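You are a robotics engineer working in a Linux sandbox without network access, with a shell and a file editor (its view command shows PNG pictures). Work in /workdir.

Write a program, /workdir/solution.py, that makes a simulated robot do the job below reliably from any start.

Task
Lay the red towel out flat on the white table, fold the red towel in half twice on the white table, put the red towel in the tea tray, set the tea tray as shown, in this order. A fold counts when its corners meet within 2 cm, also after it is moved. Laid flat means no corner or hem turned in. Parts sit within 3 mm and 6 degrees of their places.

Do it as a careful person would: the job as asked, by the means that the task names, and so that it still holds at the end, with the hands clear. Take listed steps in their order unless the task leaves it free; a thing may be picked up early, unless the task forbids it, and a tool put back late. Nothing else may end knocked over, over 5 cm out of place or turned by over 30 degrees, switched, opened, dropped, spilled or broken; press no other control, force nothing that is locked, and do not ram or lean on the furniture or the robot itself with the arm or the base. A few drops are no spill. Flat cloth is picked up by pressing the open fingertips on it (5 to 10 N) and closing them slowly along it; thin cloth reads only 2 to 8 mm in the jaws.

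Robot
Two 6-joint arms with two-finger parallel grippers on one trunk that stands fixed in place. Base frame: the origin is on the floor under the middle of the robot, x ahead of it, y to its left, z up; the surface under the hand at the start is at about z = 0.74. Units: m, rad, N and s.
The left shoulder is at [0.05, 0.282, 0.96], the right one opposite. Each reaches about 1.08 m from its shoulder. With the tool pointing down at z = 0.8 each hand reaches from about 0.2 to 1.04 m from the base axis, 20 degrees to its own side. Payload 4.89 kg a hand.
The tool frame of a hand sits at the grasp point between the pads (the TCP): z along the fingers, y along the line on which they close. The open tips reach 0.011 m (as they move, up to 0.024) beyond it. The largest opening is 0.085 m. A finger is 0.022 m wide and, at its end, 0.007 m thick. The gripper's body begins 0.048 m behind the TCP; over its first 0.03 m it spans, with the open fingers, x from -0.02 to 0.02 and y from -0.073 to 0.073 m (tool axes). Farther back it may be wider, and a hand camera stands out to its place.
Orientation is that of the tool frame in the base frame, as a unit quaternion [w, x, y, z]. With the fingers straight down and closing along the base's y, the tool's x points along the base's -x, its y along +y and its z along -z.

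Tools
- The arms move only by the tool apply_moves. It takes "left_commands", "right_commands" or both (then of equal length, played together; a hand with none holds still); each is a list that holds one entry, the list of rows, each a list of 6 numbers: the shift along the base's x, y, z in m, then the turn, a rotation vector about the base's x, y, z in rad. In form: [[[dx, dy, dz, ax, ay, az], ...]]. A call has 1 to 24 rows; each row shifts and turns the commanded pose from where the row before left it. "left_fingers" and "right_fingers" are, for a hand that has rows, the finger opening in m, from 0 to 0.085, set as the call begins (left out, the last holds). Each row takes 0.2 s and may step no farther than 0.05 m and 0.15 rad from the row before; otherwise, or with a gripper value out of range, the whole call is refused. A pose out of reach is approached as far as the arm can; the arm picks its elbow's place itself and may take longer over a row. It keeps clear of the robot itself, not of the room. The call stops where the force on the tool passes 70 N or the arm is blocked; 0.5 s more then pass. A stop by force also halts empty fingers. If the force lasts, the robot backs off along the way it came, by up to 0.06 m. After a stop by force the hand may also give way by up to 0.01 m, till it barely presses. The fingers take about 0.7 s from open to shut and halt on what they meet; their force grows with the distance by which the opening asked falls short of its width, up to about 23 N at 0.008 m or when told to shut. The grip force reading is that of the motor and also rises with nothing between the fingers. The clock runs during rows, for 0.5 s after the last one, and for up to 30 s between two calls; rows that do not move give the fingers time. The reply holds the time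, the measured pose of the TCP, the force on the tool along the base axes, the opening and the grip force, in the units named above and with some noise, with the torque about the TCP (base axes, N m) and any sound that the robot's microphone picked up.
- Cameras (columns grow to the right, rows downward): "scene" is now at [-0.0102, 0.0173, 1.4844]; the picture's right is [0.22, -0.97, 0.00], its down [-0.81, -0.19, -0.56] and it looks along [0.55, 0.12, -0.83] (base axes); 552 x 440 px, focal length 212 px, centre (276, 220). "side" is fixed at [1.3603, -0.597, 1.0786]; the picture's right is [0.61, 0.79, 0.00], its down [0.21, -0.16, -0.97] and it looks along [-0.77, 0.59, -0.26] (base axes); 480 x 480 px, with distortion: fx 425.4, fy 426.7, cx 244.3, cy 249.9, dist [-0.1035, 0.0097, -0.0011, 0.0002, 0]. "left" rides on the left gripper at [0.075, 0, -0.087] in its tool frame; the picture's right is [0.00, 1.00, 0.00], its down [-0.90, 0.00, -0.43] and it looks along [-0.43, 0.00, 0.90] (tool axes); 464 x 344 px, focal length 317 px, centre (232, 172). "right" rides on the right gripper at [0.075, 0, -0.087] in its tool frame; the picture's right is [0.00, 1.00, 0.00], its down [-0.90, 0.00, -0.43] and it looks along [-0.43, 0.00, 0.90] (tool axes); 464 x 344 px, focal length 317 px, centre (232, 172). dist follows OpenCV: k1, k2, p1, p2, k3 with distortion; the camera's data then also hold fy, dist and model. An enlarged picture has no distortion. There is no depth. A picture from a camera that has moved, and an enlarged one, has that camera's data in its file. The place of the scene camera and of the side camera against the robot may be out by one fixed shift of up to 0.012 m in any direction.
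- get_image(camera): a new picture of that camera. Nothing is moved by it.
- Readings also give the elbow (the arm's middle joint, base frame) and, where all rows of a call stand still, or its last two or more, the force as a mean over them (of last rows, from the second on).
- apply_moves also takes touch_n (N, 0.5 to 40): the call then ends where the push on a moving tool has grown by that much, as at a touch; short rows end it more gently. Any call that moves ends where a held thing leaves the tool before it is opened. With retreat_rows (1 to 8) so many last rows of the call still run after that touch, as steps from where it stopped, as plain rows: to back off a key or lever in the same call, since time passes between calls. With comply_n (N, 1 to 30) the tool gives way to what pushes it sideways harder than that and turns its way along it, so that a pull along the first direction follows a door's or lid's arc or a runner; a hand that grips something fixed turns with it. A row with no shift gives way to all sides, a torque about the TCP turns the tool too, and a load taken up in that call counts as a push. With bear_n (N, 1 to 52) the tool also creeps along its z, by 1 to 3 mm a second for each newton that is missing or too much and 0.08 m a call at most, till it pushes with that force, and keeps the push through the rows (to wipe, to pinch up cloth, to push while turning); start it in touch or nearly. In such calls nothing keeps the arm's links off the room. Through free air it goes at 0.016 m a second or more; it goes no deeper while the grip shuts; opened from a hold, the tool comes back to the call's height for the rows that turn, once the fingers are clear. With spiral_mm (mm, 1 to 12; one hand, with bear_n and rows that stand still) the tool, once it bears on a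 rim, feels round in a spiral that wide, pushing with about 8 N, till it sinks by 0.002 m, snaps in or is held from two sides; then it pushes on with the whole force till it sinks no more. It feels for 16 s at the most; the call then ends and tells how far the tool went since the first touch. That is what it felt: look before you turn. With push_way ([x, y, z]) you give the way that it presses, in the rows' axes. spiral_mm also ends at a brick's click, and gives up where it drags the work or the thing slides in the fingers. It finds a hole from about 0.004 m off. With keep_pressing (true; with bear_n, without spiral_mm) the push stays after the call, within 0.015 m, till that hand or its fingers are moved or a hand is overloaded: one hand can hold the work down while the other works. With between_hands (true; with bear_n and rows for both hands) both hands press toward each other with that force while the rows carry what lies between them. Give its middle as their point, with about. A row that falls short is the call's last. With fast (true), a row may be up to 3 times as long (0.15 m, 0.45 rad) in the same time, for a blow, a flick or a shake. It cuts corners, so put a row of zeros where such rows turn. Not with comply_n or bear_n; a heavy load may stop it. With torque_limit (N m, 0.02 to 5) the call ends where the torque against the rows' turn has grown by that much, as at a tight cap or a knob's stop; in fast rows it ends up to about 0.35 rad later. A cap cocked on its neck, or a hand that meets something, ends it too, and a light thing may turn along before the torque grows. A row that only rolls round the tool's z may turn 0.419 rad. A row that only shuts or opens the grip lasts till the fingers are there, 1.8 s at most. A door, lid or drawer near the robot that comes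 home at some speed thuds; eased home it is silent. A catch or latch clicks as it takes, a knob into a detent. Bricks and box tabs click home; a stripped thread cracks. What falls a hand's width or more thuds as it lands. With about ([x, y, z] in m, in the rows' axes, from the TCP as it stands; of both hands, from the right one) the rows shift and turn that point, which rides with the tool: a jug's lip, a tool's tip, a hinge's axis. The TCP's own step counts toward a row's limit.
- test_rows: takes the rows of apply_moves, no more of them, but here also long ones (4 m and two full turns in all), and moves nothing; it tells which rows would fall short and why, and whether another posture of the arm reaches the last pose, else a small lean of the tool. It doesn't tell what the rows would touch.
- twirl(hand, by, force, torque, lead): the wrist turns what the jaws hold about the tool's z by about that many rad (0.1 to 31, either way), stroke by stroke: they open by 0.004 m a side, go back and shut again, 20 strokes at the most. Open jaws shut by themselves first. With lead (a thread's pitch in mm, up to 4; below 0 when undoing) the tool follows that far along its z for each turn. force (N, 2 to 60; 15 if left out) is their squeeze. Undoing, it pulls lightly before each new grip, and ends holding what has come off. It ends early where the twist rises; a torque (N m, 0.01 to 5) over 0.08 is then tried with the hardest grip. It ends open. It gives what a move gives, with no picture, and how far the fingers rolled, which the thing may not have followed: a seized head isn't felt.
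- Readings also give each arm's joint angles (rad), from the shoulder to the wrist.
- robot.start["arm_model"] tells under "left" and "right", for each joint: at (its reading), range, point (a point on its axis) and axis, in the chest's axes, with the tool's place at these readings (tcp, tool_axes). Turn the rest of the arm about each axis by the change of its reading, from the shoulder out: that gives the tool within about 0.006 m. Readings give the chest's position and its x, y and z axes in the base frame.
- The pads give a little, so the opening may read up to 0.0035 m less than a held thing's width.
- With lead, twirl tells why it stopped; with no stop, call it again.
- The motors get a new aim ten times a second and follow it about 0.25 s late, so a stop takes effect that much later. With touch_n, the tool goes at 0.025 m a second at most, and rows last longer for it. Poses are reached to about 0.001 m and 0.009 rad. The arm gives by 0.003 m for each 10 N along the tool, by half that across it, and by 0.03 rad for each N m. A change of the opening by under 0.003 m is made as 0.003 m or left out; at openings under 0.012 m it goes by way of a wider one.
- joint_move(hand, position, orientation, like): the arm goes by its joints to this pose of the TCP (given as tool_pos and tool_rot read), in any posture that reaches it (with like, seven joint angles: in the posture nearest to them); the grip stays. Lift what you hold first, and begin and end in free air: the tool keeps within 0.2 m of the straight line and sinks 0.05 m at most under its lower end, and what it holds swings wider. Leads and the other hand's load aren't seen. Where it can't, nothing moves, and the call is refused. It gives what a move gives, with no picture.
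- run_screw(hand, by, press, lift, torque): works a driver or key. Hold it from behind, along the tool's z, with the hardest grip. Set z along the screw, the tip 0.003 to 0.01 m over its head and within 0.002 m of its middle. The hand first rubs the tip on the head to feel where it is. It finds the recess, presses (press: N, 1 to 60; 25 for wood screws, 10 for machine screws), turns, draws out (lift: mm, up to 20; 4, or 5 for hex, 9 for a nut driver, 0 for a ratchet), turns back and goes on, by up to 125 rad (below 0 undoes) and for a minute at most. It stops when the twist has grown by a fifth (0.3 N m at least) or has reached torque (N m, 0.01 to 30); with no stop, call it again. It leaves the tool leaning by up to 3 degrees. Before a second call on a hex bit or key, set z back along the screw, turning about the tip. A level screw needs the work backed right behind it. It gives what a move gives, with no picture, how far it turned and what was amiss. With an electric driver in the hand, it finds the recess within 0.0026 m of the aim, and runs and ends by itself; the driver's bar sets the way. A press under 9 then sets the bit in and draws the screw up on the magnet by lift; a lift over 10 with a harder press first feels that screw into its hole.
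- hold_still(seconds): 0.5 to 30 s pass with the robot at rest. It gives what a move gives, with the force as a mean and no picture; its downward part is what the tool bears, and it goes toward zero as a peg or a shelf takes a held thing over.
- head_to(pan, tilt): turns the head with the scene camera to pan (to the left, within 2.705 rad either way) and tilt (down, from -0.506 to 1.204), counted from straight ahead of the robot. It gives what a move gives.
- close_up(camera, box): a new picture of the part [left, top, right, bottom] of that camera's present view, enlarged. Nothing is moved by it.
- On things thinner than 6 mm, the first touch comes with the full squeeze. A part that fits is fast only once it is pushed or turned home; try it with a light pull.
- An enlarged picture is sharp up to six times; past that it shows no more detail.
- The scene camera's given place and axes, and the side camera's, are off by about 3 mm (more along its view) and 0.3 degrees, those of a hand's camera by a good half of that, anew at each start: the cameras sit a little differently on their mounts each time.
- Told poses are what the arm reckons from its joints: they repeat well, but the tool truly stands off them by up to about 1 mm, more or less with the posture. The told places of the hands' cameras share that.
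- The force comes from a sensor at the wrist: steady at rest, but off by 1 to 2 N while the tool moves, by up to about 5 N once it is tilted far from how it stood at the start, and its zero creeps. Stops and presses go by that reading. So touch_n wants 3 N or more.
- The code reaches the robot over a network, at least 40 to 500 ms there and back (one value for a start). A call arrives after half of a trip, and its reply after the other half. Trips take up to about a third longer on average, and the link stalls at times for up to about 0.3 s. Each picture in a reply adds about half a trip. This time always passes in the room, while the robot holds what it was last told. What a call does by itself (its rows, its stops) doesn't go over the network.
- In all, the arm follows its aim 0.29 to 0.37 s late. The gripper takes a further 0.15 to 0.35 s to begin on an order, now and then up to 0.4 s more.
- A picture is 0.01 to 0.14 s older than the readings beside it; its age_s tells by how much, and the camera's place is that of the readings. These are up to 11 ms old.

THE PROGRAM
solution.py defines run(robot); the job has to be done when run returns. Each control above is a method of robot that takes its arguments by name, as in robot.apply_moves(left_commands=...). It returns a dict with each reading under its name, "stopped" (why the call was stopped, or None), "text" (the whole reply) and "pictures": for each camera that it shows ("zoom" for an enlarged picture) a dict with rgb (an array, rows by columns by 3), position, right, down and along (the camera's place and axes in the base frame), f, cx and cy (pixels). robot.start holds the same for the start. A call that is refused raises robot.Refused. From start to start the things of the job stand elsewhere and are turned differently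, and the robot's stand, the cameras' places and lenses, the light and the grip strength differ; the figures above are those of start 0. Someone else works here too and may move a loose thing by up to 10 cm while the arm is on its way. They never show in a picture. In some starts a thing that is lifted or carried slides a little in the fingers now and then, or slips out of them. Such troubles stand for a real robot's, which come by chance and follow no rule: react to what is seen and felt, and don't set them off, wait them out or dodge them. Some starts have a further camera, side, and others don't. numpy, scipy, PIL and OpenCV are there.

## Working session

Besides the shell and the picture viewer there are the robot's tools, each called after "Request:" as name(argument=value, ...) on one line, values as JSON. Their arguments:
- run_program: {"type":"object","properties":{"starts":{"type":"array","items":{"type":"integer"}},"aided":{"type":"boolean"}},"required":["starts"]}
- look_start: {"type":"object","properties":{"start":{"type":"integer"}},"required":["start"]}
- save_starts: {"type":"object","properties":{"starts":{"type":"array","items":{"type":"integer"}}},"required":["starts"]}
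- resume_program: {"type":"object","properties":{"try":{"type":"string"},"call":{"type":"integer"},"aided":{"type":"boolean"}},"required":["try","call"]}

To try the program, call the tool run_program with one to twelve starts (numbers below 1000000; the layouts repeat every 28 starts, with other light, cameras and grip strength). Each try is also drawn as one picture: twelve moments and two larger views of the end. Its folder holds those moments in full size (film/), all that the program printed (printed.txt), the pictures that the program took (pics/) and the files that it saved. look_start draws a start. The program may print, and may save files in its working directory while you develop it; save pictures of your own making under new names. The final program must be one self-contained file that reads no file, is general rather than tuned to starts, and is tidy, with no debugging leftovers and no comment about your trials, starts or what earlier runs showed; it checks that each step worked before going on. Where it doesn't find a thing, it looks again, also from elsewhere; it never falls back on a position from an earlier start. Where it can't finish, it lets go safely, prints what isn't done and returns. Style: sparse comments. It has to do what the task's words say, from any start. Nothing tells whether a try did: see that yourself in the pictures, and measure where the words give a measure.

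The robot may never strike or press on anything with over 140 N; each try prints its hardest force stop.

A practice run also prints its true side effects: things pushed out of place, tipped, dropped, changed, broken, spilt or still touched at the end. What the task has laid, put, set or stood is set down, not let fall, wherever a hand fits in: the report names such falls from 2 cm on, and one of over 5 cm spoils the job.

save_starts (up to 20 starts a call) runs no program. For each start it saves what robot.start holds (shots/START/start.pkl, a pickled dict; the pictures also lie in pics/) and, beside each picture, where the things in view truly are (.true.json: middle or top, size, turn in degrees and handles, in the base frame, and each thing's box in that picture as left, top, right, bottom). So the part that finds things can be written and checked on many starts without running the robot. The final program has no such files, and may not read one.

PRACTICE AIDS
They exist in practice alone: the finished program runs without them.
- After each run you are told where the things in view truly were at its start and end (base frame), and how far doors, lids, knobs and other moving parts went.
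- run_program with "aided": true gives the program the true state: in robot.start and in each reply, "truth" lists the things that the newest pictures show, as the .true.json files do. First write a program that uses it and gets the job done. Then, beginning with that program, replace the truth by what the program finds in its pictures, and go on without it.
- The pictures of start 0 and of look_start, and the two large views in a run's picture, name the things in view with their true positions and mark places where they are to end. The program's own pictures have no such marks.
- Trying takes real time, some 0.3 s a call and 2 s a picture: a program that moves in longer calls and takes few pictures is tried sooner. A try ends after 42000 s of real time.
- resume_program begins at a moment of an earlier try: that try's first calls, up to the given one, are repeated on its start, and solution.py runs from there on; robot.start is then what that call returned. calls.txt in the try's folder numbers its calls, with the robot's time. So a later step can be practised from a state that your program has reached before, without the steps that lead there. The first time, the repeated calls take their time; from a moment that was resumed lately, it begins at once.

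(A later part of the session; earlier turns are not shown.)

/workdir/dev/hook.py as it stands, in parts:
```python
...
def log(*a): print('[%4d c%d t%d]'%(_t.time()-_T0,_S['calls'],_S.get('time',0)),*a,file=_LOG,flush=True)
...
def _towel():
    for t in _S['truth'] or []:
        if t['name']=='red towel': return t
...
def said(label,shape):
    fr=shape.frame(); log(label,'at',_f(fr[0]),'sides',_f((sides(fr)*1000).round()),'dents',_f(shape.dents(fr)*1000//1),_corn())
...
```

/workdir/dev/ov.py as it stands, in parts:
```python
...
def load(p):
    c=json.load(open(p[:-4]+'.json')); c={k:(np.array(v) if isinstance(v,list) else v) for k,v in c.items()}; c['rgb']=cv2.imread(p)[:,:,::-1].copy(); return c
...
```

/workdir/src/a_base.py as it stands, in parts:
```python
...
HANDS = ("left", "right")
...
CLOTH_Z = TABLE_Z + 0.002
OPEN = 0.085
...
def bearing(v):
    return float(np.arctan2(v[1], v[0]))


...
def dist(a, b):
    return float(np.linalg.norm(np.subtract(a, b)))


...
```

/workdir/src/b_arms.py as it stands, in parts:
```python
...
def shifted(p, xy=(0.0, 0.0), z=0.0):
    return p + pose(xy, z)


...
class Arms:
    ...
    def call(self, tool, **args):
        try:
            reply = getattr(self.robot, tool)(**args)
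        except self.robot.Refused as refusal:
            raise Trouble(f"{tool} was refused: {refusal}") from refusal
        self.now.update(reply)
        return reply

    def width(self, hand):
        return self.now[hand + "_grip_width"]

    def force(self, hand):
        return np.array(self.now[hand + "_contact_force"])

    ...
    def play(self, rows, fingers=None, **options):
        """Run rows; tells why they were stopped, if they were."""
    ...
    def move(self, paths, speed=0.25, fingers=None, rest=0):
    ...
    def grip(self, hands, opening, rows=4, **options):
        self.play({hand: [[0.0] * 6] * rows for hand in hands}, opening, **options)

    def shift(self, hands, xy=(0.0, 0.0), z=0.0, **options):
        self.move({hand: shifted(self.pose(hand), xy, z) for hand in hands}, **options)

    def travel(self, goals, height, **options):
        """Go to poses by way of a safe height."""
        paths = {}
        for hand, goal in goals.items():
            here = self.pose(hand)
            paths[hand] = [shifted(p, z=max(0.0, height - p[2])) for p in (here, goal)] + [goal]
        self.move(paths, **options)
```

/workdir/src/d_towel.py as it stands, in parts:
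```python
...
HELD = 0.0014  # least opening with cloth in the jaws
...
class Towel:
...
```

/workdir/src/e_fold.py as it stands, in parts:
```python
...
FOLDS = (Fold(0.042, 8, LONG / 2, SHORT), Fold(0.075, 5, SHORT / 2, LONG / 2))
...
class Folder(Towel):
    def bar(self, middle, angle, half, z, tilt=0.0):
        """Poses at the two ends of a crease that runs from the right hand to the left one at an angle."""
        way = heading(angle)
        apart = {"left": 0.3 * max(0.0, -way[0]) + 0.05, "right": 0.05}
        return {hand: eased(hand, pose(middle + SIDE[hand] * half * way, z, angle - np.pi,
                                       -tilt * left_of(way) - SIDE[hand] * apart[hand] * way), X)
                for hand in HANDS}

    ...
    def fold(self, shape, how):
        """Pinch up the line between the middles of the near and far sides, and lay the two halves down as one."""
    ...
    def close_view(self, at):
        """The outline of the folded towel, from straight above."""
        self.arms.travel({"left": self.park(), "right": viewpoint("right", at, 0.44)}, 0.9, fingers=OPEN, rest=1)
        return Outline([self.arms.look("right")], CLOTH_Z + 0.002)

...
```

```bash
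cd /workdir && cat src/e_fold.py dev/hook.py dev/r5.py dev/r6.py mk.sh brief.sh; ls; ls dev runs | head -150
```

```text
# ---------------------------------------------------------------- folding

Fold = namedtuple("Fold", "opening newtons deep wide")  # the pinch, and the size of the outcome
FOLDS = (Fold(0.042, 8, LONG / 2, SHORT), Fold(0.075, 5, SHORT / 2, LONG / 2))
JUT = 0.035  # how far the folded towel is pushed over the table's edge


class Folder(Towel):
    def bar(self, middle, angle, half, z, tilt=0.0):
        """Poses at the two ends of a crease that runs from the right hand to the left one at an angle."""
        way = heading(angle)
        apart = {"left": 0.3 * max(0.0, -way[0]) + 0.05, "right": 0.05}
        return {hand: eased(hand, pose(middle + SIDE[hand] * half * way, z, angle - np.pi,
                                       -tilt * left_of(way) - SIDE[hand] * apart[hand] * way), X)
                for hand in HANDS}

    def carry_bar(self, steps, speed, **options):
        self.carry({hand: [step[hand] for step in steps] for hand in HANDS}, speed, **options)

    def fold(self, shape, how):
        """Pinch up the line between the middles of the near and far sides, and lay the two halves down as one."""
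        arms, frame = self.arms, shape.frame()
        near, far = (frame[0] + frame[3]) / 2, (frame[1] + frame[2]) / 2
        middle, angle, half = (near + far) / 2, bearing(far - near) + np.pi, dist(near, far) / 2 - 0.022
        spots = self.bar(middle, angle, half, CLOTH_Z)
        arms.travel({hand: shifted(p, z=0.1) for hand, p in spots.items()}, 0.9, fingers=how.opening)
        for more in (0, 2, 4):
            for hand in self.pinch(spots, how.opening, how.newtons + more):
                del spots[hand]
            if not spots:
                break
        else:
            raise Trouble("the crease could not be pinched")
        length = how.deep - how.opening / 2
        top = CLOTH_Z + length + 0.03
        end = np.array([self.near + how.opening / 2, self.edge + 0.025 + how.wide / 2])
        path = drape(pose(end, CLOTH_Z + 0.013), -X, length, 0.06)
        self.carry_bar([self.bar(middle, angle, half, z) for z in np.linspace(CLOTH_Z + 0.03, top, 3)], 0.12)
        self.carry_bar([self.bar(middle + s * (path[0][:2] - middle), angle + s * (np.pi / 2 - angle), half,
                                 top, 0.35 * s) for s in np.linspace(0.2, 1, 5)], 0.12, rest=4)
        self.carry_bar([self.bar(p[:2], np.pi / 2, half, p[2], tilt)
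                        for p, tilt in zip(path, np.linspace(0.35, 0.6, len(path)))], 0.12)
        arms.grip(HANDS, 0.02, 3)
        arms.shift(HANDS, -0.035 * X, 0.05, speed=0.1)
        return self.close_view(end + 0.5 * length * X)

    def close_view(self, at):
        """The outline of the folded towel, from straight above."""
        self.arms.travel({"left": self.park(), "right": viewpoint("right", at, 0.44)}, 0.9, fingers=OPEN, rest=1)
        return Outline([self.arms.look("right")], CLOTH_Z + 0.002)

    def slide_out(self, shape):
        """Press on the folded towel and slide it till its open end juts over the table's edge."""
        arms, frame = self.arms, shape.frame()
        end = (frame[0] + frame[1]) / 2
        by = self.edge - JUT - end[1]
        spot = pose(end + 0.07 * Y, CLOTH_Z - 0.008, np.pi / 2)
        arms.travel({"right": shifted(spot, z=0.03)}, 0.86, fingers=OPEN)
        arms.move({"right": shifted(spot, z=0.003)}, 0.06)
        arms.grip(["right"], OPEN, 4, bear_n=3)
        count = int(np.ceil(abs(by) / 0.008))
        arms.play({"right": [[0, by / count, 0, 0, 0, 0]] * count}, bear_n=3)
        arms.shift(["right"], z=0.08)
        return self.close_view(shape.middle + by * Y)

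    def put_in(self, shape, middle, angle, floor):
        """Take the jutting end by its faces and lay the towel in the tray, whose long way is at an angle."""
        arms, frame = self.arms, shape.frame()
        x = (frame[0][0] + frame[1][0]) / 2
        jaws = pose((x, self.edge - 0.004), TABLE_Z + 0.003, 0.0, (0, 1.4))
        arms.move({"right": [pose((x, self.edge - 0.1), 0.9, 0.0, (0, 0.8)), shifted(jaws, -0.08 * Y)]}, fingers=0.07)
        arms.move({"right": jaws}, 0.08)
        arms.grip(["right"], 0.0, 5)
        self.holding(["right"])
        length, way = LONG / 2 - JUT, heading(angle)
        top = floor + length + 0.05
        self.carry({"right": [pose((x, self.edge + out), TABLE_Z + up, 0.0, (0, lean)) for out, up, lean in
                              ((0.0, 0.03, 1.3), (0.03, 0.1, 1.0), (0.09, 0.17, 0.5), (0.14, top - TABLE_Z, 0.0))]}, 0.12)
        path = drape(pose(middle + (LONG / 4 - JUT) * way, floor + 0.014, angle + np.pi / 2), way, length, 0.04)
        self.carry({"right": shifted(path[0], z=top - path[0][2])}, 0.15, rest=4)
        self.carry({"right": [p + pose((0, 0), 0, lean=-tilt * way)
                              for p, tilt in zip(path, np.linspace(0.0, 0.7, len(path)))]}, 0.1)
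        arms.grip(["right"], 0.022, 3)
        arms.shift(["right"], 0.05 * way, 0.055, speed=0.08)


# ======== development hook
import time as _t, pickle as _pk, functools as _ft, traceback as _tb
_LOG=open('log.txt','w'); _T0=_t.time(); _S={'n':0,'truth':None,'calls':0,'depth':0}
def log(*a): print('[%4d c%d t%d]'%(_t.time()-_T0,_S['calls'],_S.get('time',0)),*a,file=_LOG,flush=True)
def _f(v):
    if isinstance(v,Corner): return 'C(%.3f,%.3f in%.2f a%d)'%(*v.at,bearing(v.inward),np.degrees(v.angle))
    if isinstance(v,Shape): return 'O(%.3f)'%(v.area/0.135)
    if isinstance(v,dict): return '{'+', '.join('%s:%s'%(str(k)[0],_f(x)) for k,x in v.items())+'}'
    if isinstance(v,np.ndarray): return str(np.round(v,3).tolist()) if v.size<13 else 'arr'
    if isinstance(v,(list,tuple)): return '['+', '.join(_f(x) for x in v)+']'
    if isinstance(v,float): return '%.4g'%v
    return str(v)[:60]
def _towel():
    for t in _S['truth'] or []:
        if t['name']=='red towel': return t
def _tt(t):
    c=np.array(t['own_corners']); d=np.linalg.norm(c-np.roll(c,-1,0),axis=1)
    return 'TRUE %s sides %s top %s open %s'%(t['own_corners'],(d*1000).astype(int).tolist(),t['top_z'],t['lies_open'])
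_call=Arms.call
def _c(self,tool,**a):
    r=_call(self,tool,**a); _S['calls']+=1; _S['time']=self.now['time']; _S['arms']=self
    if r.get('truth'): _S['truth']=r['truth']
    if r.get('stopped') and 'as much as was asked' not in r['stopped']: log('   stop:',r['stopped'][:110])
    return r
Arms.call=_c
def _wrap(cls,name,args=True,truth=False,width=False,side=False):
    f=getattr(cls,name)
    @_ft.wraps(f)
    def w(self,*a,**k):
        if args: log('>',name,*[_f(x) for x in a])
        try: r=f(self,*a,**k)
        except Trouble as e:
            log('!',name,e); raise
        arms=_S.get('arms')
        if side and SIDECAM and 'side' in arms.robot.start.get('pictures',{'side':1}):
            try: arms.call('get_image',camera='side')
            except Trouble: pass
        t=_towel()
        if r is not None or truth or width:
            log('<',name,_f(r) if r is not None else '', 'w %.4f %.4f'%(arms.width('left'),arms.width('right')) if width else '', _tt(t) if truth and t else '')
        return r
    setattr(cls,name,w)
SIDECAM=False
_oi=Outline.__init__
def _o(self,*a,**k):
    _oi(self,*a,**k)
    P=TOP.points(CLOTH_Z)[::2,::2]; im=np.zeros(P.shape,np.uint8)
    for v in self.views:
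        s=v.sees(P); im[s]=np.clip(v.sample(v.rgb,P)[s][:,::-1],0,255)
    im[tuple((self.cells//2).T)]=(0,255,0)
    c=lambda p:tuple(int(round(a)) for a in ((np.array(p[:2])-TOP.low)/TOP.step/2)[::-1])
    t=_towel()
    for i,m in enumerate(t['own_corners'] if t else []): cv2.circle(im,c(m),3,[(0,0,0),(255,0,0),(255,0,255),(0,200,255)][i],-1)
    x0=0.22 if self.middle[0]<0.6 else 0.6
    (a,b),(d,e)=c((x0,-0.38)),c((x0+0.5,0.28)); im=np.ascontiguousarray(im[b:e,a:d][::-1,::-1])
    cv2.putText(im,'c%d v%d %.2f/%s ch%.2f'%(_S['calls'],len(self.views),self.area/0.135,t and t['lies_open'],self.changed),(3,14),0,0.45,(0,255,255),1)
    _S['n']+=1; cv2.imwrite('o_%03d_%s.png'%(_S['n'],len(self.views)),im)
Outline.__init__=_o
for _n in ('survey','inspect','left_view'): _wrap(Towel,_n,args=False,truth=True)
for _n in ('open_out','lay_by_far_hem','lay_by_near_hem','let_go'): _wrap(Towel,_n)
_wrap(Towel,'pinch',width=True); _wrap(Towel,'stretch',args=False,truth=True,side=True,width=True)
_wrap(Towel,'best_hem',args=False)
_ins=Towel.inspect
def _ins2(self,shape):
    shape=_ins(self,shape); fr=shape.frame(); t=_towel()
    log('FLAT' if self.is_flat(shape) else 'notflat','sides',_f((sides(fr)*1000).round()),'dents',_f(shape.dents(fr)*1000//1),'sp',_f(shape.dents(shape.spread())*1000//1),[round(float(a.angle),2) for a in shape.corners(15,2.3)])
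    return shape
Towel.inspect=_ins2
_wrap(Towel,'untuck'); _wrap(Towel,'smooth')
def _corn():
    w=_towel()
    if not w: return ''
    c=np.array(w['own_corners']); D=np.linalg.norm(c[:,None]-c[None],axis=2)
    return 'top %s '%w['top_z']+'D '+' '.join('%d'%(1000*D[i,j]) for i,j in((0,3),(1,2),(0,1),(2,3),(0,2),(1,3)))
def said(label,shape):
    fr=shape.frame(); log(label,'at',_f(fr[0]),'sides',_f((sides(fr)*1000).round()),'dents',_f(shape.dents(fr)*1000//1),_corn())
def peek(t,label='',side=True):
    a=t.arms
    if side and 'side' in SIDES: a.call('get_image',camera='side')
    else: a.call('get_image',camera='right')
    w=_towel()
    if w:
        c=np.array(w['own_corners']); D=np.linalg.norm(c[:,None]-c[None],axis=2)
        log('PEEK',label,'w %.4f %.4f'%(a.width('left'),a.width('right')),w['own_corners'],'top',w['top_z'],'d03 %d d12 %d d01 %d d23 %d d02 %d d13 %d'%tuple(1000*D[i,j] for i,j in((0,3),(1,2),(0,1),(2,3),(0,2),(1,3))))
SIDES=['side']
if 'Folder' in globals():
    _cb=Folder.carry_bar
    def _cb2(self,*a,**k):
        _cb(self,*a,**k)
        if SIDECAM: peek(self,'bar')
    Folder.carry_bar=_cb2
def zoom(t,p,half,name):
    a=t.arms; v=View(a.call('get_image',camera='side')['pictures']['side']); u=v.project(np.array([p]))[0]
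    r=a.call('close_up',camera='side',box=[int(u[0]-half),int(u[1]-half),int(u[0]+half),int(u[1]+half)])
    _S['n']+=1; cv2.imwrite('z_%03d_%s.png'%(_S['n'],name),cv2.resize(np.asarray(r['pictures']['zoom']['rgb'])[...,::-1],(250,250),interpolation=cv2.INTER_AREA))
def run(robot):
    global DIAGONAL,ROUNDS
    k=int(np.asarray(robot.start["pictures"]["scene"]["rgb"]).sum()); DIAGONAL=DIAGONAL._replace(inset=[0.05,0.062][k%2]); ROUNDS=5; log("PARAM",DIAGONAL)
    arms=Arms(robot); t=Folder(arms)
    try:
        shape=t.lay_flat()
        for how in FOLDS:
            shape=t.fold(shape,how); said('FOLD',shape)
        shape=t.slide_out(shape); said('SLID',shape)
        mid=np.array([0.395,t.edge+0.143])
        t.put_in(shape,mid,0.0,0.746); log('w',arms.width('right'))
        said('IN',t.close_view(mid))
    except Trouble as e: log('END',e); arms.call('get_image',camera='right'); log(_corn())
def run(robot):
    arms=Arms(robot); t=Folder(arms); t.mid=-0.039; t.edge=-0.281
    def Z(n,y,x=0.965):
        zoom(t,[x,y,0.748],34,n); log(n,_towel()['own_corners'])
    arms.travel({'left':t.park()},0.9)
    Z('before',-0.05,0.99)
    for y,wait in ((-0.12,0),(0.04,60)):
        p=t.touch_pose('right',np.array([0.981,y]),X); log(_f(p))
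        arms.travel({'right':shifted(p,z=0.06)},0.84,fingers=0.048)
        t.pinch({'right':p},0.048,8); Z('pinched',y,0.98)
        for _ in range(wait//30): arms.call('hold_still',seconds=30)
        arms.move({'right':shifted(p,z=0.003)},0.05)
        for part in (0.0,0.6,1.0): arms.grip(['right'],part*0.052,3,bear_n=6)
        arms.shift(['right'],z=0.08); Z('open%d'%wait,y,0.98)
    sp={'left':eased('left',pose((0.975,0.13),CLOTH_Z+0.001)),'right':eased('right',pose((0.975,-0.19),CLOTH_Z+0.001))}
    arms.travel({h:shifted(p,z=0.03) for h,p in sp.items()},0.84,fingers=0.0); arms.move(sp,0.08)
    arms.grip(HANDS,0.0,3,bear_n=4)
    arms.play({h:[[0,0.005*SIDE[h],0,0,0,0]]*4 for h in HANDS},bear_n=4); log(_f(arms.force('left')),_f(arms.force('right')))
    arms.shift(HANDS,z=0.1); Z('end0',-0.12,0.98); Z('end60',0.04,0.98)
#!/bin/bash
# mk.sh [dev run file]: build solution.py
if [ -n "$1" ]; then cat src/*.py dev/hook.py "$@" > solution.py; else cat src/*.py > solution.py; fi
python3 -m py_compile solution.py && python3 -m pyflakes solution.py 2>/dev/null | head
#!/bin/bash
for d in runs/$1_start*; do echo "## ${d#*start}"; grep -E "PARAM|flat|FLAT|> lay_by|> open|> untuck|> smooth|> let_go|! |FOLD|SLID|END|IN |TEA" $d/log.txt | sed -E 's/^\[ *[0-9]* (c[0-9]*) t[0-9]*\]/\1/; s/> lay_by_//; s/\.0([],])/\1/g; s/, /,/g; s/(untuck .).*,.*,.*\] /\1 /; s/ O\([0-9.]*\)//; s/Pinch.*inset=//; s/ \[[0-9.,]*\]$//; s/notflat sides/no/; s/ dents / /; s/ sp \[[0-9,]*\]//; s/ None//; s/ at \[[^]]*\] sides//' | cut -c1-130 | tr '\n' '|'; echo; done
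__pycache__
brief.sh
dev
last.sh
lg.py
mk.sh
mont.py
om.sh
pics
runs
shots
solution.py
src
start0
summ.py
sv.sh
v
zm.sh
dev:
crop.py
e1.py
e10.py
e11.py
e12.py
e13.py
e14.py
e2.py
e3.py
e4.py
e5.py
e6.py
e7.py
e8.py
e9.py
hook.py
kin.py
ld.py
lib0.py
mock.py
ov.py
r1.py
r2.py
r3.py
r4.py
r5.py
r6.py
reach.py
t.py
zc.py

runs:
003_start0
004_start9
005_start0
006_start0
007_start0
008_start0
009_start0
010_start0
011_start0
012_start0
013_start0
014_start0
015_start0
016_start0
017_start0
018_start0
019_start0
020_start0
021_start0
022_start0
023_start0
024_start0
025_start0
026_start0
027_start0
028_start0
029_start0
030_start0
030_start14
030_start19
030_start2
030_start3
030_start5
031_start0
031_start2
031_start3
031_start5
032_start0
032_start2
032_start3
033_start0
033_start2
033_start3
034_start0
034_start1
034_start10
034_start13
034_start2
034_start4
034_start5
034_start6
034_start8
035_start0
035_start1
035_start10
035_start2
035_start3
035_start4
035_start5
035_start6
035_start7
035_start8
036_start8
037_start8
038_start8
039_start8
040_start8
041_start8
042_start8
043_start8
044_start8
045_start8
046_start100
046_start101
046_start102
046_start103
046_start104
046_start105
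046_start106
046_start107
046_start108
046_start109
047_start109
048_start109
049_start109
050_start109
051_start100
051_start102
051_start103
051_start106
051_start107
051_start109
051_start110
051_start111
051_start113
051_start114
```

```bash
cd /workdir && for r in 039 040 041 042 043 044 045; do echo "## $r"; grep -E "PEEK|pinch|FOLD" runs/${r}_start8/log.txt | cut -c1-230 | head -14; done; python3 - <<'E'
import json,glob
f=sorted(glob.glob('shots/*/pics/*.true.json')+glob.glob('shots/*/*.true.json'))[0]
d=json.load(open(f))
for t in (d if isinstance(d,list) else d.get('things',d)):
    if 'towel' in str(t)[:60]: print(t)
E
```

```text
## 039
[  35 c10 t252] PEEK step w 0.0532 0.0532 [[0.835, -0.157, 0.741], [0.839, -0.157, 0.748], [0.841, -0.155, 0.747], [0.84, -0.152, 0.745]] top 0.768 d03 8 d12 3 d01 8 d23 3 d02 8 d13 5
[  45 c12 t254] PEEK step w 0.0416 0.0388 [[0.834, -0.158, 0.741], [0.837, -0.158, 0.748], [0.839, -0.156, 0.747], [0.838, -0.153, 0.745]] top 0.768 d03 7 d12 3 d01 7 d23 3 d02 8 d13 5
[  63 c14 t256] PEEK step w 0.0297 0.0297 [[0.835, -0.159, 0.741], [0.837, -0.158, 0.748], [0.841, -0.157, 0.747], [0.84, -0.153, 0.745]] top 0.771 d03 8 d12 4 d01 7 d23 4 d02 8 d13 6
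[  85 c16 t258] PEEK step w 0.0175 0.0185 [[0.837, -0.159, 0.741], [0.839, -0.157, 0.748], [0.843, -0.156, 0.747], [0.841, -0.153, 0.745]] top 0.773 d03 8 d12 4 d01 7 d23 4 d02 9 d13 5
[ 111 c18 t260] PEEK step w 0.0056 0.0073 [[0.838, -0.16, 0.741], [0.834, -0.158, 0.75], [0.845, -0.158, 0.747], [0.843, -0.155, 0.745]] top 0.773 d03 8 d12 11 d01 10 d23 4 d02 9 d13 10
[ 147 c20 t263] PEEK bar w 0.0056 0.0059 [[0.749, -0.153, 0.81], [0.78, -0.143, 0.833], [0.773, -0.154, 0.822], [0.763, -0.147, 0.819]] top 0.961 d03 17 d12 17 d01 39 d23 12 d02 26 d13 22
[ 221 c23 t270] PEEK bar w 0.0056 0.0056 [[0.276, -0.255, 0.813], [0.289, -0.282, 0.836], [0.277, -0.28, 0.826], [0.283, -0.268, 0.822]] top 0.964 d03 17 d12 15 d01 37 d23 13 d02 28 d13 20
[ 267 c25 t275] PEEK bar w 0.0056 0.0056 [[0.272, -0.22, 0.745], [0.283, -0.203, 0.754], [0.273, -0.212, 0.752], [0.274, -0.213, 0.75]] top 0.79 d03 8 d12 13 d01 22 d23 2 d02 10 d13 14
[ 291 c28 t278] PEEK in w 0.0262 0.0255 [[0.271, -0.225, 0.745], [0.281, -0.208, 0.754], [0.271, -0.218, 0.752], [0.273, -0.218, 0.75]] top 0.778 d03 8 d12 14 d01 21 d23 2 d02 9 d13 13
[ 296 c31 t285] PEEK in w 0.0851 0.0851 [[0.271, -0.225, 0.745], [0.281, -0.208, 0.754], [0.271, -0.218, 0.752], [0.273, -0.218, 0.75]] top 0.778 d03 8 d12 14 d01 21 d23 2 d02 9 d13 13
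## 040
[ 101 c14 t260] PEEK shut w 0.0063 0.0080 [[0.846, -0.167, 0.741], [0.846, -0.166, 0.749], [0.85, -0.166, 0.748], [0.851, -0.161, 0.746]] top 0.773 d03 9 d12 4 d01 8 d23 5 d02 8 d13 7
[ 131 c16 t263] PEEK bar w 0.0063 0.0080 [[0.74, -0.16, 0.822], [0.766, -0.163, 0.844], [0.762, -0.164, 0.834], [0.751, -0.154, 0.824]] top 0.963 d03 12 d12 10 d01 34 d23 17 d02 25 d13 26
[ 190 c19 t270] PEEK bar w 0.0059 0.0073 [[0.27, -0.238, 0.823], [0.267, -0.257, 0.846], [0.268, -0.25, 0.833], [0.28, -0.248, 0.825]] top 0.965 d03 14 d12 14 d01 29 d23 14 d02 15 d13 26
[ 227 c21 t275] PEEK bar w 0.0059 0.0073 [[0.267, -0.199, 0.745], [0.263, -0.184, 0.752], [0.267, -0.195, 0.75], [0.275, -0.2, 0.75]] top 0.79 d03 9 d12 11 d01 17 d23 9 d02 6 d13 20
[ 245 c24 t278] PEEK in w 0.0259 0.0262 [[0.268, -0.2, 0.745], [0.264, -0.186, 0.752], [0.268, -0.197, 0.751], [0.275, -0.201, 0.75]] top 0.775 d03 8 d12 11 d01 16 d23 8 d02 6 d13 18
[ 251 c27 t285] PEEK in w 0.0851 0.0851 [[0.268, -0.2, 0.745], [0.264, -0.186, 0.752], [0.268, -0.197, 0.751], [0.275, -0.201, 0.75]] top 0.775 d03 8 d12 11 d01 16 d23 8 d02 6 d13 18
## 041
[   1 c3 t236] PEEK start w 0.0851 0.0847 [[0.836, -0.157, 0.741], [0.842, -0.157, 0.749], [0.842, -0.155, 0.747], [0.84, -0.152, 0.745]] top 0.767 d03 7 d12 2 d01 10 d23 4 d02 8 d13 6
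[  14 c9 t242] PEEK down w 0.0605 0.0598 [[0.836, -0.157, 0.741], [0.839, -0.157, 0.748], [0.842, -0.155, 0.747], [0.84, -0.152, 0.745]] top 0.768 d03 7 d12 3 d01 7 d23 4 d02 8 d13 5
[  22 c13 t244] PEEK w49 w 0.0500 0.0500 [[0.835, -0.158, 0.741], [0.837, -0.158, 0.748], [0.841, -0.156, 0.747], [0.839, -0.152, 0.745]] top 0.768 d03 8 d12 4 d01 7 d23 4 d02 8 d13 7
[  30 c17 t246] PEEK w38 w 0.0388 0.0367 [[0.835, -0.158, 0.741], [0.837, -0.158, 0.748], [0.841, -0.156, 0.748], [0.839, -0.152, 0.745]] top 0.768 d03 8 d12 4 d01 7 d23 5 d02 9 d13 7
[  38 c21 t247] PEEK w27 w 0.0276 0.0273 [[0.84, -0.158, 0.741], [0.84, -0.159, 0.749], [0.845, -0.157, 0.748], [0.844, -0.153, 0.746]] top 0.768 d03 8 d12 5 d01 8 d23 4 d02 8 d13 7
[  49 c25 t249] PEEK w16 w 0.0150 0.0171 [[0.848, -0.156, 0.741], [0.841, -0.159, 0.75], [0.85, -0.157, 0.748], [0.852, -0.151, 0.745]] top 0.771 d03 7 d12 9 d01 11 d23 7 d02 7 d13 14
[  69 c29 t251] PEEK w6 w 0.0080 0.0059 [[0.859, -0.153, 0.741], [0.839, -0.159, 0.748], [0.854, -0.156, 0.747], [0.863, -0.147, 0.748]] top 0.773 d03 10 d12 15 d01 22 d23 12 d02 8 d13 26
[  84 c33 t253] PEEK up w 0.0077 0.0046 [[0.857, -0.154, 0.741], [0.834, -0.16, 0.747], [0.848, -0.156, 0.747], [0.86, -0.148, 0.748]] top 0.789 d03 9 d12 14 d01 24 d23 14 d02 11 d13 28
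[ 104 c35 t257] PEEK hang w 0.0077 0.0046 [[0.736, -0.146, 0.799], [0.757, -0.158, 0.84], [0.743, -0.153, 0.822], [0.739, -0.136, 0.798]] top 0.958 d03 10 d12 23 d01 47 d23 29 d02 25 d13 50
## 042
[  72 c13 t257] PEEK shut w 0.0080 0.0084 [[0.833, -0.157, 0.741], [0.838, -0.156, 0.748], [0.838, -0.155, 0.747], [0.837, -0.152, 0.745]] top 0.777 d03 7 d12 1 d01 8 d23 3 d02 8 d13 5
[  92 c15 t259] PEEK bar w 0.0063 0.0080 [[0.777, -0.152, 0.825], [0.815, -0.152, 0.833], [0.801, -0.151, 0.826], [0.792, -0.145, 0.824]] top 0.927 d03 16 d12 15 d01 38 d23 11 d02 24 d13 25
[ 154 c18 t267] PEEK bar w 0.0059 0.0073 [[0.279, -0.26, 0.827], [0.28, -0.287, 0.837], [0.281, -0.272, 0.829], [0.286, -0.266, 0.827]] top 0.931 d03 9 d12 17 d01 28 d23 8 d02 12 d13 24
[ 186 c20 t271] PEEK bar w 0.0063 0.0073 [[0.276, -0.203, 0.745], [0.277, -0.206, 0.753], [0.278, -0.205, 0.751], [0.281, -0.205, 0.749]] top 0.789 d03 6 d12 2 d01 8 d23 3 d02 6 d13 5
[ 235 c27 t280] PEEK in w 0.0644 0.0640 [[0.279, -0.206, 0.745], [0.28, -0.209, 0.753], [0.281, -0.207, 0.751], [0.284, -0.207, 0.749]] top 0.784 d03 6 d12 3 d01 8 d23 3 d02 6 d13 5
[ 240 c30 t287] PEEK in w 0.0851 0.0851 [[0.279, -0.206, 0.745], [0.28, -0.209, 0.753], [0.281, -0.207, 0.751], [0.284, -0.207, 0.749]] top 0.784 d03 6 d12 3 d01 8 d23 3 d02 6 d13 5
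## 043
[  81 c13 t259] PEEK shut w 0.0049 0.0105 [[0.842, -0.155, 0.741], [0.829, -0.155, 0.756], [0.843, -0.154, 0.749], [0.845, -0.149, 0.748]] top 0.768 d03 9 d12 15 d01 19 d23 5 d02 8 d13 18
[ 240 c34 t283] PEEK in w 0.0700 0.0703 [[0.263, -0.236, 0.748], [0.276, -0.189, 0.763], [0.28, -0.204, 0.751], [0.284, -0.203, 0.747]] top 0.78 d03 39 d12 19 d01 51 d23 5 d02 36 d13 22
[ 247 c39 t290] PEEK in w 0.0851 0.0851 [[0.263, -0.236, 0.748], [0.276, -0.189, 0.763], [0.28, -0.204, 0.751], [0.284, -0.203, 0.747]] top 0.78 d03 39 d12 19 d01 51 d23 5 d02 36 d13 22
## 044
[  32 c4 t249] PEEK pushed w 0.0851 0.0847 [[0.859, -0.249, 0.741], [0.865, -0.247, 0.749], [0.865, -0.245, 0.747], [0.863, -0.242, 0.745]] top 0.775 d03 9 d12 2 d01 10 d23 4 d02 9 d13 6
[  43 c14 t259] PEEK shut w 0.0851 0.0000 [[0.859, -0.249, 0.741], [0.865, -0.247, 0.749], [0.865, -0.245, 0.747], [0.863, -0.242, 0.745]] top 0.775 d03 9 d12 2 d01 10 d23 4 d02 9 d13 6
[  44 c15 t259] PEEK  w 0.0851 0.0000 [[0.859, -0.249, 0.741], [0.865, -0.247, 0.749], [0.865, -0.245, 0.747], [0.863, -0.242, 0.745]] top 0.775 d03 9 d12 2 d01 10 d23 4 d02 9 d13 6
## 045
[   5 c3 t239] PEEK seen w 0.0851 0.0847 [[0.836, -0.157, 0.741], [0.842, -0.157, 0.749], [0.842, -0.155, 0.747], [0.84, -0.152, 0.745]] top 0.767 d03 7 d12 2 d01 10 d23 4 d02 8 d13 6
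[  44 c13 t254] PEEK seen w 0.0851 0.0847 [[0.835, -0.211, 0.741], [0.841, -0.211, 0.749], [0.841, -0.209, 0.747], [0.839, -0.206, 0.745]] top 0.766 d03 7 d12 2 d01 10 d23 4 d02 8 d13 6
[  73 c23 t269] PEEK seen w 0.0851 0.0847 [[0.841, -0.236, 0.741], [0.847, -0.235, 0.749], [0.847, -0.233, 0.747], [0.845, -0.23, 0.745]] top 0.768 d03 8 d12 2 d01 10 d23 4 d02 9 d13 6
[ 125 c33 t285] PEEK seen w 0.0851 0.0847 [[0.841, -0.302, 0.713], [0.847, -0.313, 0.73], [0.847, -0.312, 0.728], [0.844, -0.307, 0.725]] top 0.769 d03 13 d12 2 d01 21 d23 6 d02 19 d13 8
[ 151 c41 t294] PEEK shut w 0.0851 0.0038 [[0.834, -0.294, 0.717], [0.848, -0.318, 0.747], [0.847, -0.317, 0.745], [0.844, -0.314, 0.742]] top 0.769 d03 33 d12 2 d01 40 d23 5 d02 38 d13 7
[ 181 c45 t297] PEEK hang w 0.0851 0.0038 [[0.824, -0.174, 0.994], [0.847, -0.139, 1.022], [0.846, -0.147, 1.022], [0.844, -0.151, 1.017]] top 1.023 d03 38 d12 8 d01 50 d23 6 d02 44 d13 13
[ 229 c49 t303] PEEK hang2 w 0.0851 0.0038 [[0.272, -0.088, 0.991], [0.238, -0.066, 1.02], [0.246, -0.067, 1.019], [0.25, -0.068, 1.016]] top 1.023 d03 38 d12 8 d01 49 d23 5 d02 43 d13 12
[ 270 c53 t308] PEEK laid w 0.0851 0.0038 [[0.506, -0.085, 0.745], [0.504, -0.07, 0.779], [0.508, -0.07, 0.774], [0.51, -0.075, 0.764]] top 0.796 d03 21 d12 6 d01 37 d23 11 d02 32 d13 16
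[ 287 c56 t312] PEEK in w 0.0851 0.0220 [[0.518, -0.077, 0.745], [0.513, -0.069, 0.75], [0.515, -0.071, 0.749], [0.514, -0.072, 0.748]] top 0.779 d03 7 d12 2 d01 10 d23 1 d02 7 d13 3
[ 292 c60 t316] PEEK in w 0.0851 0.0851 [[0.518, -0.077, 0.745], [0.513, -0.069, 0.75], [0.515, -0.071, 0.749], [0.514, -0.072, 0.748]] top 0.779 d03 7 d12 2 d01 10 d23 1 d02 7 d13 3
{'name': 'red towel', 'centre': [0.93, -0.049, 0.768], 'corners': [[0.776, -0.079, 0.751], [0.772, -0.105, 0.743], [1.036, -0.049, 0.741], [0.984, 0.007, 0.753]], 'top_z': 0.814, 'own_corners': [[0.955, -0.044, 0.741], [1.036, -0.049, 0.741], [0.87, -0.022, 0.755], [0.772, -0.105, 0.743]], 'lies_open': 0.17, 'box': [0, 206, 68, 293]}
```

```bash
cd /workdir; tail -22 runs/051_start100/log.txt | cut -c1-260; sed -n 60,90p runs/051_start100/calls.txt | cut -c1-200; cat dev/mock.py | head -60
```

```text
[ 476 c26 t70] > pinch {l:[0.848, 0.035, 0.742, -2.722, 0.0, 0.0]} 0.048 8
[ 584 c30 t84] < pinch [left] w 0.0027 0.0027 
[ 584 c30 t84] > lay_by_far_hem
[ 638 c32 t91] < stretch 0.3482 w 0.0024 0.0027 TRUE [[0.78, 0.205, 1.084], [0.705, 0.163, 0.831], [0.719, -0.201, 0.863], [0.76, -0.226, 1.051]] sides [267, 365, 194, 432] top 1.089 open 0.24
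[ 731 c38 t108] < survey O(0.926)  TRUE [[1.077, 0.191, 0.758], [0.774, 0.179, 0.741], [0.822, -0.272, 0.741], [1.066, -0.243, 0.741]] sides [303, 453, 245, 434] top 0.768 open 0.88
[ 731 c38 t108] < best_hem [{l:C(0.773,0.176 in-0.78 a93), r:C(0.821,-0.272 in1.04 a97)}, -1]  
[ 738 c41 t114] > pinch {l:[0.804, 0.159, 0.742, -1.614, 0.011, 0.25], r:[0.845, -0.244, 0.742, 1.879, 0.0, -0.0]} 0.042 8
[ 802 c45 t129] < pinch [left, right] w 0.0024 0.0024 
[ 802 c45 t129] > lay_by_near_hem
[ 845 c47 t136] < stretch 0.4144 w 0.0024 0.0024 TRUE [[0.88, 0.177, 0.792], [0.869, 0.179, 1.045], [0.879, -0.276, 1.047], [0.888, -0.272, 0.799]] sides [253, 455, 248, 449] top 1.078 open 0.06
[ 998 c57 t161] < survey O(1.061)  TRUE [[0.993, 0.192, 0.741], [0.677, 0.196, 0.741], [0.676, -0.262, 0.741], [0.991, -0.258, 0.741]] sides [316, 458, 315, 450] top 0.745 open 1.0
[1004 c60 t166] < inspect O(1.057)  TRUE [[0.993, 0.192, 0.741], [0.677, 0.196, 0.741], [0.676, -0.262, 0.741], [0.991, -0.258, 0.741]] sides [316, 458, 315, 450] top 0.745 open 1.0
[1004 c60 t166] FLAT sides [313.0, 444.0, 315.0, 461.0] dents [2.0, 1.0, 3.0, 2.0] sp [0.0, 5.0, 8.0, 2.0] [np.float32(1.51), np.float32(1.55), np.float32(1.72), np.float32(1.74)]
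[1009 c61 t173] > pinch {l:[0.698, -0.034, 0.742, -0.012, 0.35, -0.004], r:[0.968, -0.037, 0.742, -0.012, 0.34, 0.001]} 0.042 8
[1089 c65 t186] < pinch [left, right] w 0.0024 0.0019 
[1231 c72 t208] FOLD at [0.684, -0.264] sides [223.0, 314.0, 227.0, 314.0] dents [3.0, 1.0, 2.0, 1.0] top 0.754 D 8 3 316 316 318 314
[1235 c73 t213] > pinch {l:[0.706, -0.107, 0.742, 0.0, 0.35, -0.0], r:[0.887, -0.107, 0.742, 0.0, -0.05, 0.0]} 0.075 5
[1320 c77 t223] < pinch [left, right] w 0.0043 0.0041 
[1470 c84 t243] FOLD at [0.682, -0.261] sides [163.0, 230.0, 146.0, 226.0] dents [7.0, 1.0, 1.0, 1.0] top 0.767 D 8 15 12 18 25 9
[1520 c91 t260] SLID at [0.684, -0.317] sides [160.0, 217.0, 148.0, 225.0] dents [9.0, 2.0, 2.0, 2.0] top 0.767 D 9 13 14 18 26 7
[1698 c99 t289] w 0.0219
[1703 c101 t294] IN at [0.281, -0.207] sides [222.0, 151.0, 226.0, 153.0] dents [4.0, 3.0, 2.0, 10.0] top 0.771 D 9 14 11 16 25 5
60 167.3 s get_image
61 173.2 s apply_moves
62 175.2 s apply_moves
63 177.1 s apply_moves
64 183.9 s apply_moves
65 186.1 s apply_moves
66 189.6 s apply_moves
67 194.4 s apply_moves
68 199.3 s apply_moves
69 201.6 s apply_moves
70 203.8 s apply_moves
71 208.4 s apply_moves
72 208.7 s get_image
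73 213.3 s apply_moves
74 215.5 s apply_moves
75 217.3 s apply_moves
76 222.0 s apply_moves
77 223.5 s apply_moves
78 226.2 s apply_moves
79 231.2 s apply_moves
80 235.3 s apply_moves
81 237.4 s apply_moves
82 239.3 s apply_moves
83 243.8 s apply_moves
84 244.2 s get_image
85 248.9 s apply_moves
86 250.5 s apply_moves
87 252.4 s apply_moves
88 255.1 s apply_moves
89 256.6 s apply_moves
90 260.9 s apply_moves
import numpy as np, cv2, pickle, os, sys, runpy
from scipy.spatial.transform import Rotation as Rot
class Mock:
    class Refused(Exception): pass
    def __init__(s,rect=(0.68,0.98,-0.265,0.185)):
        s.start=pickle.load(open('/workdir/shots/0/start.pkl','rb')); s.rect=rect; s.t=0
        s.p={h:np.array(s.start[h+'_tool_pos']) for h in('left','right')}
        s.R={h:Rot.from_quat(np.roll(s.start[h+'_tool_rot'],-1)) for h in s.p}; s.w={h:0.085 for h in s.p}; s.yaw={h:0. for h in s.p}; s.held=0.003
    def st(s):
        d={'time':s.t,'stopped':None,'text':''}
        for h in s.p:
            d.update({h+'_tool_pos':s.p[h].tolist(),h+'_tool_rot':np.roll(s.R[h].as_quat(),1).tolist(),h+'_grip_width':max(s.w[h],s.held),h+'_contact_force':[0,0,0],h+'_grasp_force':20,h+'_joint angles':[0,0,0,0,0,0,s.yaw[h]*(1 if h=='left' else -1)]})
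        return d
    def apply_moves(s,**a):
        n=set()
        for h in s.p:
            if h+'_commands' in a:
                rows=np.array(a[h+'_commands'][0]); n.add(len(rows)); assert 0<len(rows)<=24
                assert np.linalg.norm(rows[:,:3],axis=1).max()<=0.05 and np.linalg.norm(rows[:,3:],axis=1).max()<=0.15,rows
                if 'touch_n' in a: rows=rows[:max(1,len(rows)//4)]
                for r in rows: s.p[h]=s.p[h]+r[:3]; s.yaw[h]-=r[3:]@s.R[h].as_matrix()[:,2]; s.R[h]=Rot.from_rotvec(r[3:])*s.R[h]
                s.w[h]=a.get(h+'_fingers',s.w[h]); assert 0<=s.w[h]<=0.085
        assert len(n)==1; s.t+=0.2*n.pop()+0.6
        d=s.st()
        if 'touch_n' in a: d['stopped']='touch'
        return d
    def hold_still(s,seconds): s.t+=seconds; return s.st()
    def get_image(s,camera):
        if camera not in s.p: return {'pictures':{}}
        R=s.R[camera].as_matrix(); o=s.p[camera]+R@[0.075,0,-0.087]; A=np.array([[0,1,0],[-.903,0,-.43],[-.43,0,.903]])@R.T
        v,u=np.mgrid[0:688,0:928]/2+.25; d=np.stack([(u-232)/317,(v-172)/317,np.ones_like(u)],-1)@A; P=o+d*((0.742-o[2])/d[...,2:])
        im=np.full(P.shape,200.); im[P[...,1]<-0.28]=(190,140,80); x0,x1,y0,y1=s.rect
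        m=(P[...,0]>x0)&(P[...,0]<x1)&(P[...,1]>y0)&(P[...,1]<y1); im[m]=(190,70,70)
        im[m&((P[...,0]-x0-0.003)%0.048<0.006)]=220
        return {'pictures':{camera:dict(rgb=cv2.resize(im,(464,344),interpolation=cv2.INTER_AREA).astype(np.uint8),position=o,right=A[0],down=A[1],along=A[2],f=317,cx=232,cy=172)}}
if __name__=='__main__':
    os.makedirs('/tmp/mock',exist_ok=True); os.chdir('/tmp/mock'); os.system('rm -f *.png')
    g=runpy.run_path('/workdir/solution.py')
    if len(sys.argv)>1: globals().update(g); exec(sys.argv[1])
    else: g['run'](Mock())
    print(open('log.txt').read()[-1500:])
```

```bash
cd /workdir && cat > dev/r7.py <<'E'
def C(t,label):
    t.arms.call('get_image',camera='right'); c=np.array(_towel()['own_corners'])
    log('%-10s'%label,'w %.4f %.4f'%(t.arms.width('left'),t.arms.width('right')),' '.join('(%d,%d,%d)'%tuple(np.round((p-[0,0,0.74])*1000)) for p in c),'top',_towel()['top_z'],'fz %.1f %.1f'%(t.arms.force('left')[2],t.arms.force('right')[2]))
    return c
def run(robot):
    arms=Arms(robot); t=Folder(arms); t.mid=-0.0315; t.edge=-0.281
    shape=t.close_view(np.array([0.8,-0.105])); C(t,'start')
    frame=shape.frame()
    near, far = (frame[0] + frame[3]) / 2, (frame[1] + frame[2]) / 2
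    middle, angle, half = (near + far) / 2, bearing(far - near) + np.pi, dist(near, far) / 2 - 0.022
    spots=t.bar(middle,angle,half,CLOTH_Z)
    arms.travel({hand: shifted(p, z=0.1) for hand, p in spots.items()}, 0.9, fingers=0.075)
    for opening,n,steps in ((0.075,5,(0.06,0.045,0.03,0.015,0)),(0.075,10,(0.03,0)),(0.075,2.5,(0.03,0)),(0.05,5,(0,))):
        log('VARIANT',opening,n)
        short_by = 0.013 * (opening / OPEN) ** 2
        arms.move({hand: [shifted(p, z=0.04), shifted(p, z=0.003 - short_by)] for hand, p in spots.items()}, speed=0.12, fingers=opening)
        arms.grip(spots, opening, 4, bear_n=n); C(t,'down')
        for s in steps:
            arms.grip(spots, s, 3, bear_n=n); C(t,'w%g'%s)
        for part in (0.6,1.0): arms.grip(HANDS, part*opening+0.004, 3, bear_n=n)
        arms.shift(HANDS,z=0.04); C(t,'undone')
E
./mk.sh dev/r7.py
```

```text
(no output)
```

Request:
resume_program(try="051_start100", call=72, aided=true)

```text
start 100: the program crashed; ended at 268 s after 31 calls; force stops 0; side effects: none; picture: runs/052_start100/film.png
truly, at the start (base frame, m): red towel middle [0.93, -0.049, 0.768], its own corners [[0.955, -0.044, 0.741], [1.036, -0.049, 0.741], [0.87, -0.022, 0.755], [0.772, -0.105, 0.743]], 17% lying open; white table top [0.87, 0.085, 0.74], turned 0.0 degrees; tea tray top [0.395, -0.138, 0.744], turned 0.0 degrees; glass holder middle [0.347, 0.111, 0.755], turned -88.0 degrees; gold-rimmed tea glass middle [0.256, 0.119, 0.78], turned 77.0 degrees; glass holder middle [0.444, 0.107, 0.755], turned 107.0 degrees; gold-rimmed tea glass middle [0.365, 0.206, 0.78], turned -4.0 degrees; glass holder middle [0.552, 0.2, 0.755], turned 160.0 degrees; gold-rimmed tea glass middle [0.446,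 0.199, 0.78], turned -6.0 degrees; sugar shaker middle [0.528, 0.112, 0.772], turned -17.0 degrees; tea tray leaflet middle [0.44, 0.344, 0.873], turned 0.0 degrees; tea tray middle [0.395, -0.095, 0.752], turned 0.0 degrees; upholstery button middle [0.52, 0.5, 0.806], turned 90.0 degrees; button press lever middle [0.375, 0.582, 1.125], turned to -0.0 degrees (shut 0.0, open 80.0); button press ram middle [0.36, 0.55, 0.896], slid to 0.0 (shut 0.0, open 0.042); upholstery button middle [0.52, 0.545, 0.806], turned 90.0 degrees
truly, at the end (base frame, m): red towel middle [0.799, -0.102, 0.743], its own corners [[0.915, -0.25, 0.742], [0.901, 0.054, 0.742], [0.898, 0.059, 0.741], [0.912, -0.246, 0.741]], 48% lying open; white table top [0.87, 0.085, 0.74], turned 0.0 degrees; tea tray top [0.395, -0.138, 0.744], turned 0.0 degrees; glass holder middle [0.347, 0.111, 0.755], turned -88.0 degrees; gold-rimmed tea glass middle [0.256, 0.119, 0.78], turned 77.0 degrees; glass holder middle [0.444, 0.107, 0.755], turned 107.0 degrees; gold-rimmed tea glass middle [0.365, 0.206, 0.78], turned -4.0 degrees; glass holder middle [0.552, 0.2, 0.755], turned 160.0 degrees; gold-rimmed tea glass middle [0.446, 0.199, 0.78], turned -6.0 degrees; sugar shaker middle [0.528, 0.112, 0.772], turned -17.0 degrees; tea tray middle [0.395, -0.095, 0.752], turned 0.0 degrees
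truly, parts that move: button press lever turns from 0 (shut) to 80 (open) degrees: -0 at the start, -0 to -0 on the way, -0 at the end; button press ram slides from 0 (shut) to 42 (open) mm: 0 at the start, 0 to 0 on the way, 0 at the end
Traceback (most recent call last):
  File "solution.py", line 926, in run
    arms.shift(HANDS,z=0.04); C(t,'undone')
    ~~~~~~~~~~^^^^^^^^^^^^^^
  File "solution.py", line 256, in shift
    self.move({hand: shifted(self.pose(hand), xy, z) for hand in hands}, **options)
    ~~~~~~~~~^^^^^^^^^^^^^^^^^^^^^^^^^^^^^^^^^^^^^^^^^^^^^^^^^^^^^^^^^^^^^^^^^^^^^^
  File "solution.py", line 239, in move
    raise Trouble(stopped)
<run_path>.Trouble: stopped in row 1 (left hand): the held thing left the tool; the commanded pose is now the measured one
```

```bash
cd /workdir && cut -c1-200 runs/052_start100/log.txt
```

```text
[ 799 c3 t210] start      w 0.0848 0.0853 (910,-265,2) (911,51,2) (908,53,1) (902,-263,1) top 0.754 fz 0.0 0.0
[ 802 c4 t216] VARIANT 0.075 5
[ 813 c7 t220] down       w 0.0756 0.0756 (910,-265,2) (911,51,2) (908,53,1) (902,-263,1) top 0.754 fz 5.7 5.3
[ 828 c9 t223] w0.06      w 0.0597 0.0572 (914,-255,2) (912,43,2) (909,45,1) (906,-253,1) top 0.758 fz 6.9 4.3
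[ 841 c11 t226] w0.045     w 0.0424 0.0440 (913,-248,2) (910,37,2) (908,39,1) (906,-247,1) top 0.762 fz 7.4 4.3
[ 860 c13 t229] w0.03      w 0.0275 0.0281 (912,-240,2) (909,30,2) (906,33,1) (906,-238,1) top 0.766 fz 5.2 5.4
[ 876 c15 t232] w0.015     w 0.0140 0.0127 (912,-233,2) (909,22,3) (906,28,1) (907,-232,1) top 0.773 fz 6.8 5.4
[ 949 c17 t239] w0         w 0.0067 0.0049 (912,-231,2) (901,20,3) (898,27,1) (906,-230,1) top 0.773 fz 5.5 5.9
[ 980 c21 t246] undone     w 0.0797 0.0797 (912,-256,2) (901,52,2) (897,57,1) (907,-253,1) top 0.751 fz -0.5 -0.2
[ 980 c21 t246] VARIANT 0.075 10
[1000 c24 t251] down       w 0.0753 0.0729 (916,-252,2) (904,52,2) (900,56,1) (911,-250,1) top 0.757 fz 9.2 10.1
[1030 c26 t256] w0.03      w 0.0297 0.0289 (917,-229,2) (906,31,2) (903,34,1) (912,-227,1) top 0.774 fz 11.1 10.9
[1068 c28 t260] w0         w 0.0076 0.0059 (916,-219,2) (903,21,3) (900,27,1) (911,-217,1) top 0.774 fz 11.9 10.0
[1109 c31 t267]    stop: stopped in row 1 (left hand): the held thing left the tool; the commanded pose is now the measured one
```

```bash
cd /workdir && cat > dev/r7.py <<'E'
def C(t,label):
    t.arms.call('get_image',camera='right'); c=np.array(_towel()['own_corners'])
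    log('%-10s'%label,'w %.4f %.4f'%(t.arms.width('left'),t.arms.width('right')),' '.join('(%d,%d,%d)'%tuple(np.round((p-[0,0,0.74])*1000)) for p in c),'top',_towel()['top_z'],'fz %.1f %.1f'%(t.arms.force('left')[2],t.arms.force('right')[2]))
    return c
_cb3=Folder.carry_bar
def _cb4(self,*a,**k):
    _cb3(self,*a,**k); C(self,'bar')
Folder.carry_bar=_cb4
STEPS=(0.045,0.02,0)
def _pinch(self, spots, opening, newtons):
    arms = self.arms
    short_by = 0.013 * (opening / OPEN) ** 2
    arms.move({hand: [shifted(p, z=0.04), shifted(p, z=0.003 - short_by)] for hand, p in spots.items()}, speed=0.12, fingers=opening)
    arms.grip(spots, opening, 4, bear_n=newtons); C(self,'down')
    for s in STEPS:
        arms.grip(spots, s, 3, bear_n=newtons); C(self,'w%g'%s)
    arms.play({hand: [[0, 0, 0.012, 0, 0, 0]] * 2 for hand in spots}); C(self,'up')
    return [hand for hand in spots if arms.width(hand) > HELD + 0.0004]
Towel.pinch=_pinch
def run(robot):
    arms=Arms(robot); t=Folder(arms); t.mid=-0.0315; t.edge=-0.281
    shape=t.close_view(np.array([0.8,-0.105])); C(t,'start')
    shape=t.fold(shape,FOLDS[1]); said('FOLD',shape); C(t,'end')
E
./mk.sh dev/r7.py
```

```text
(no output)
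```

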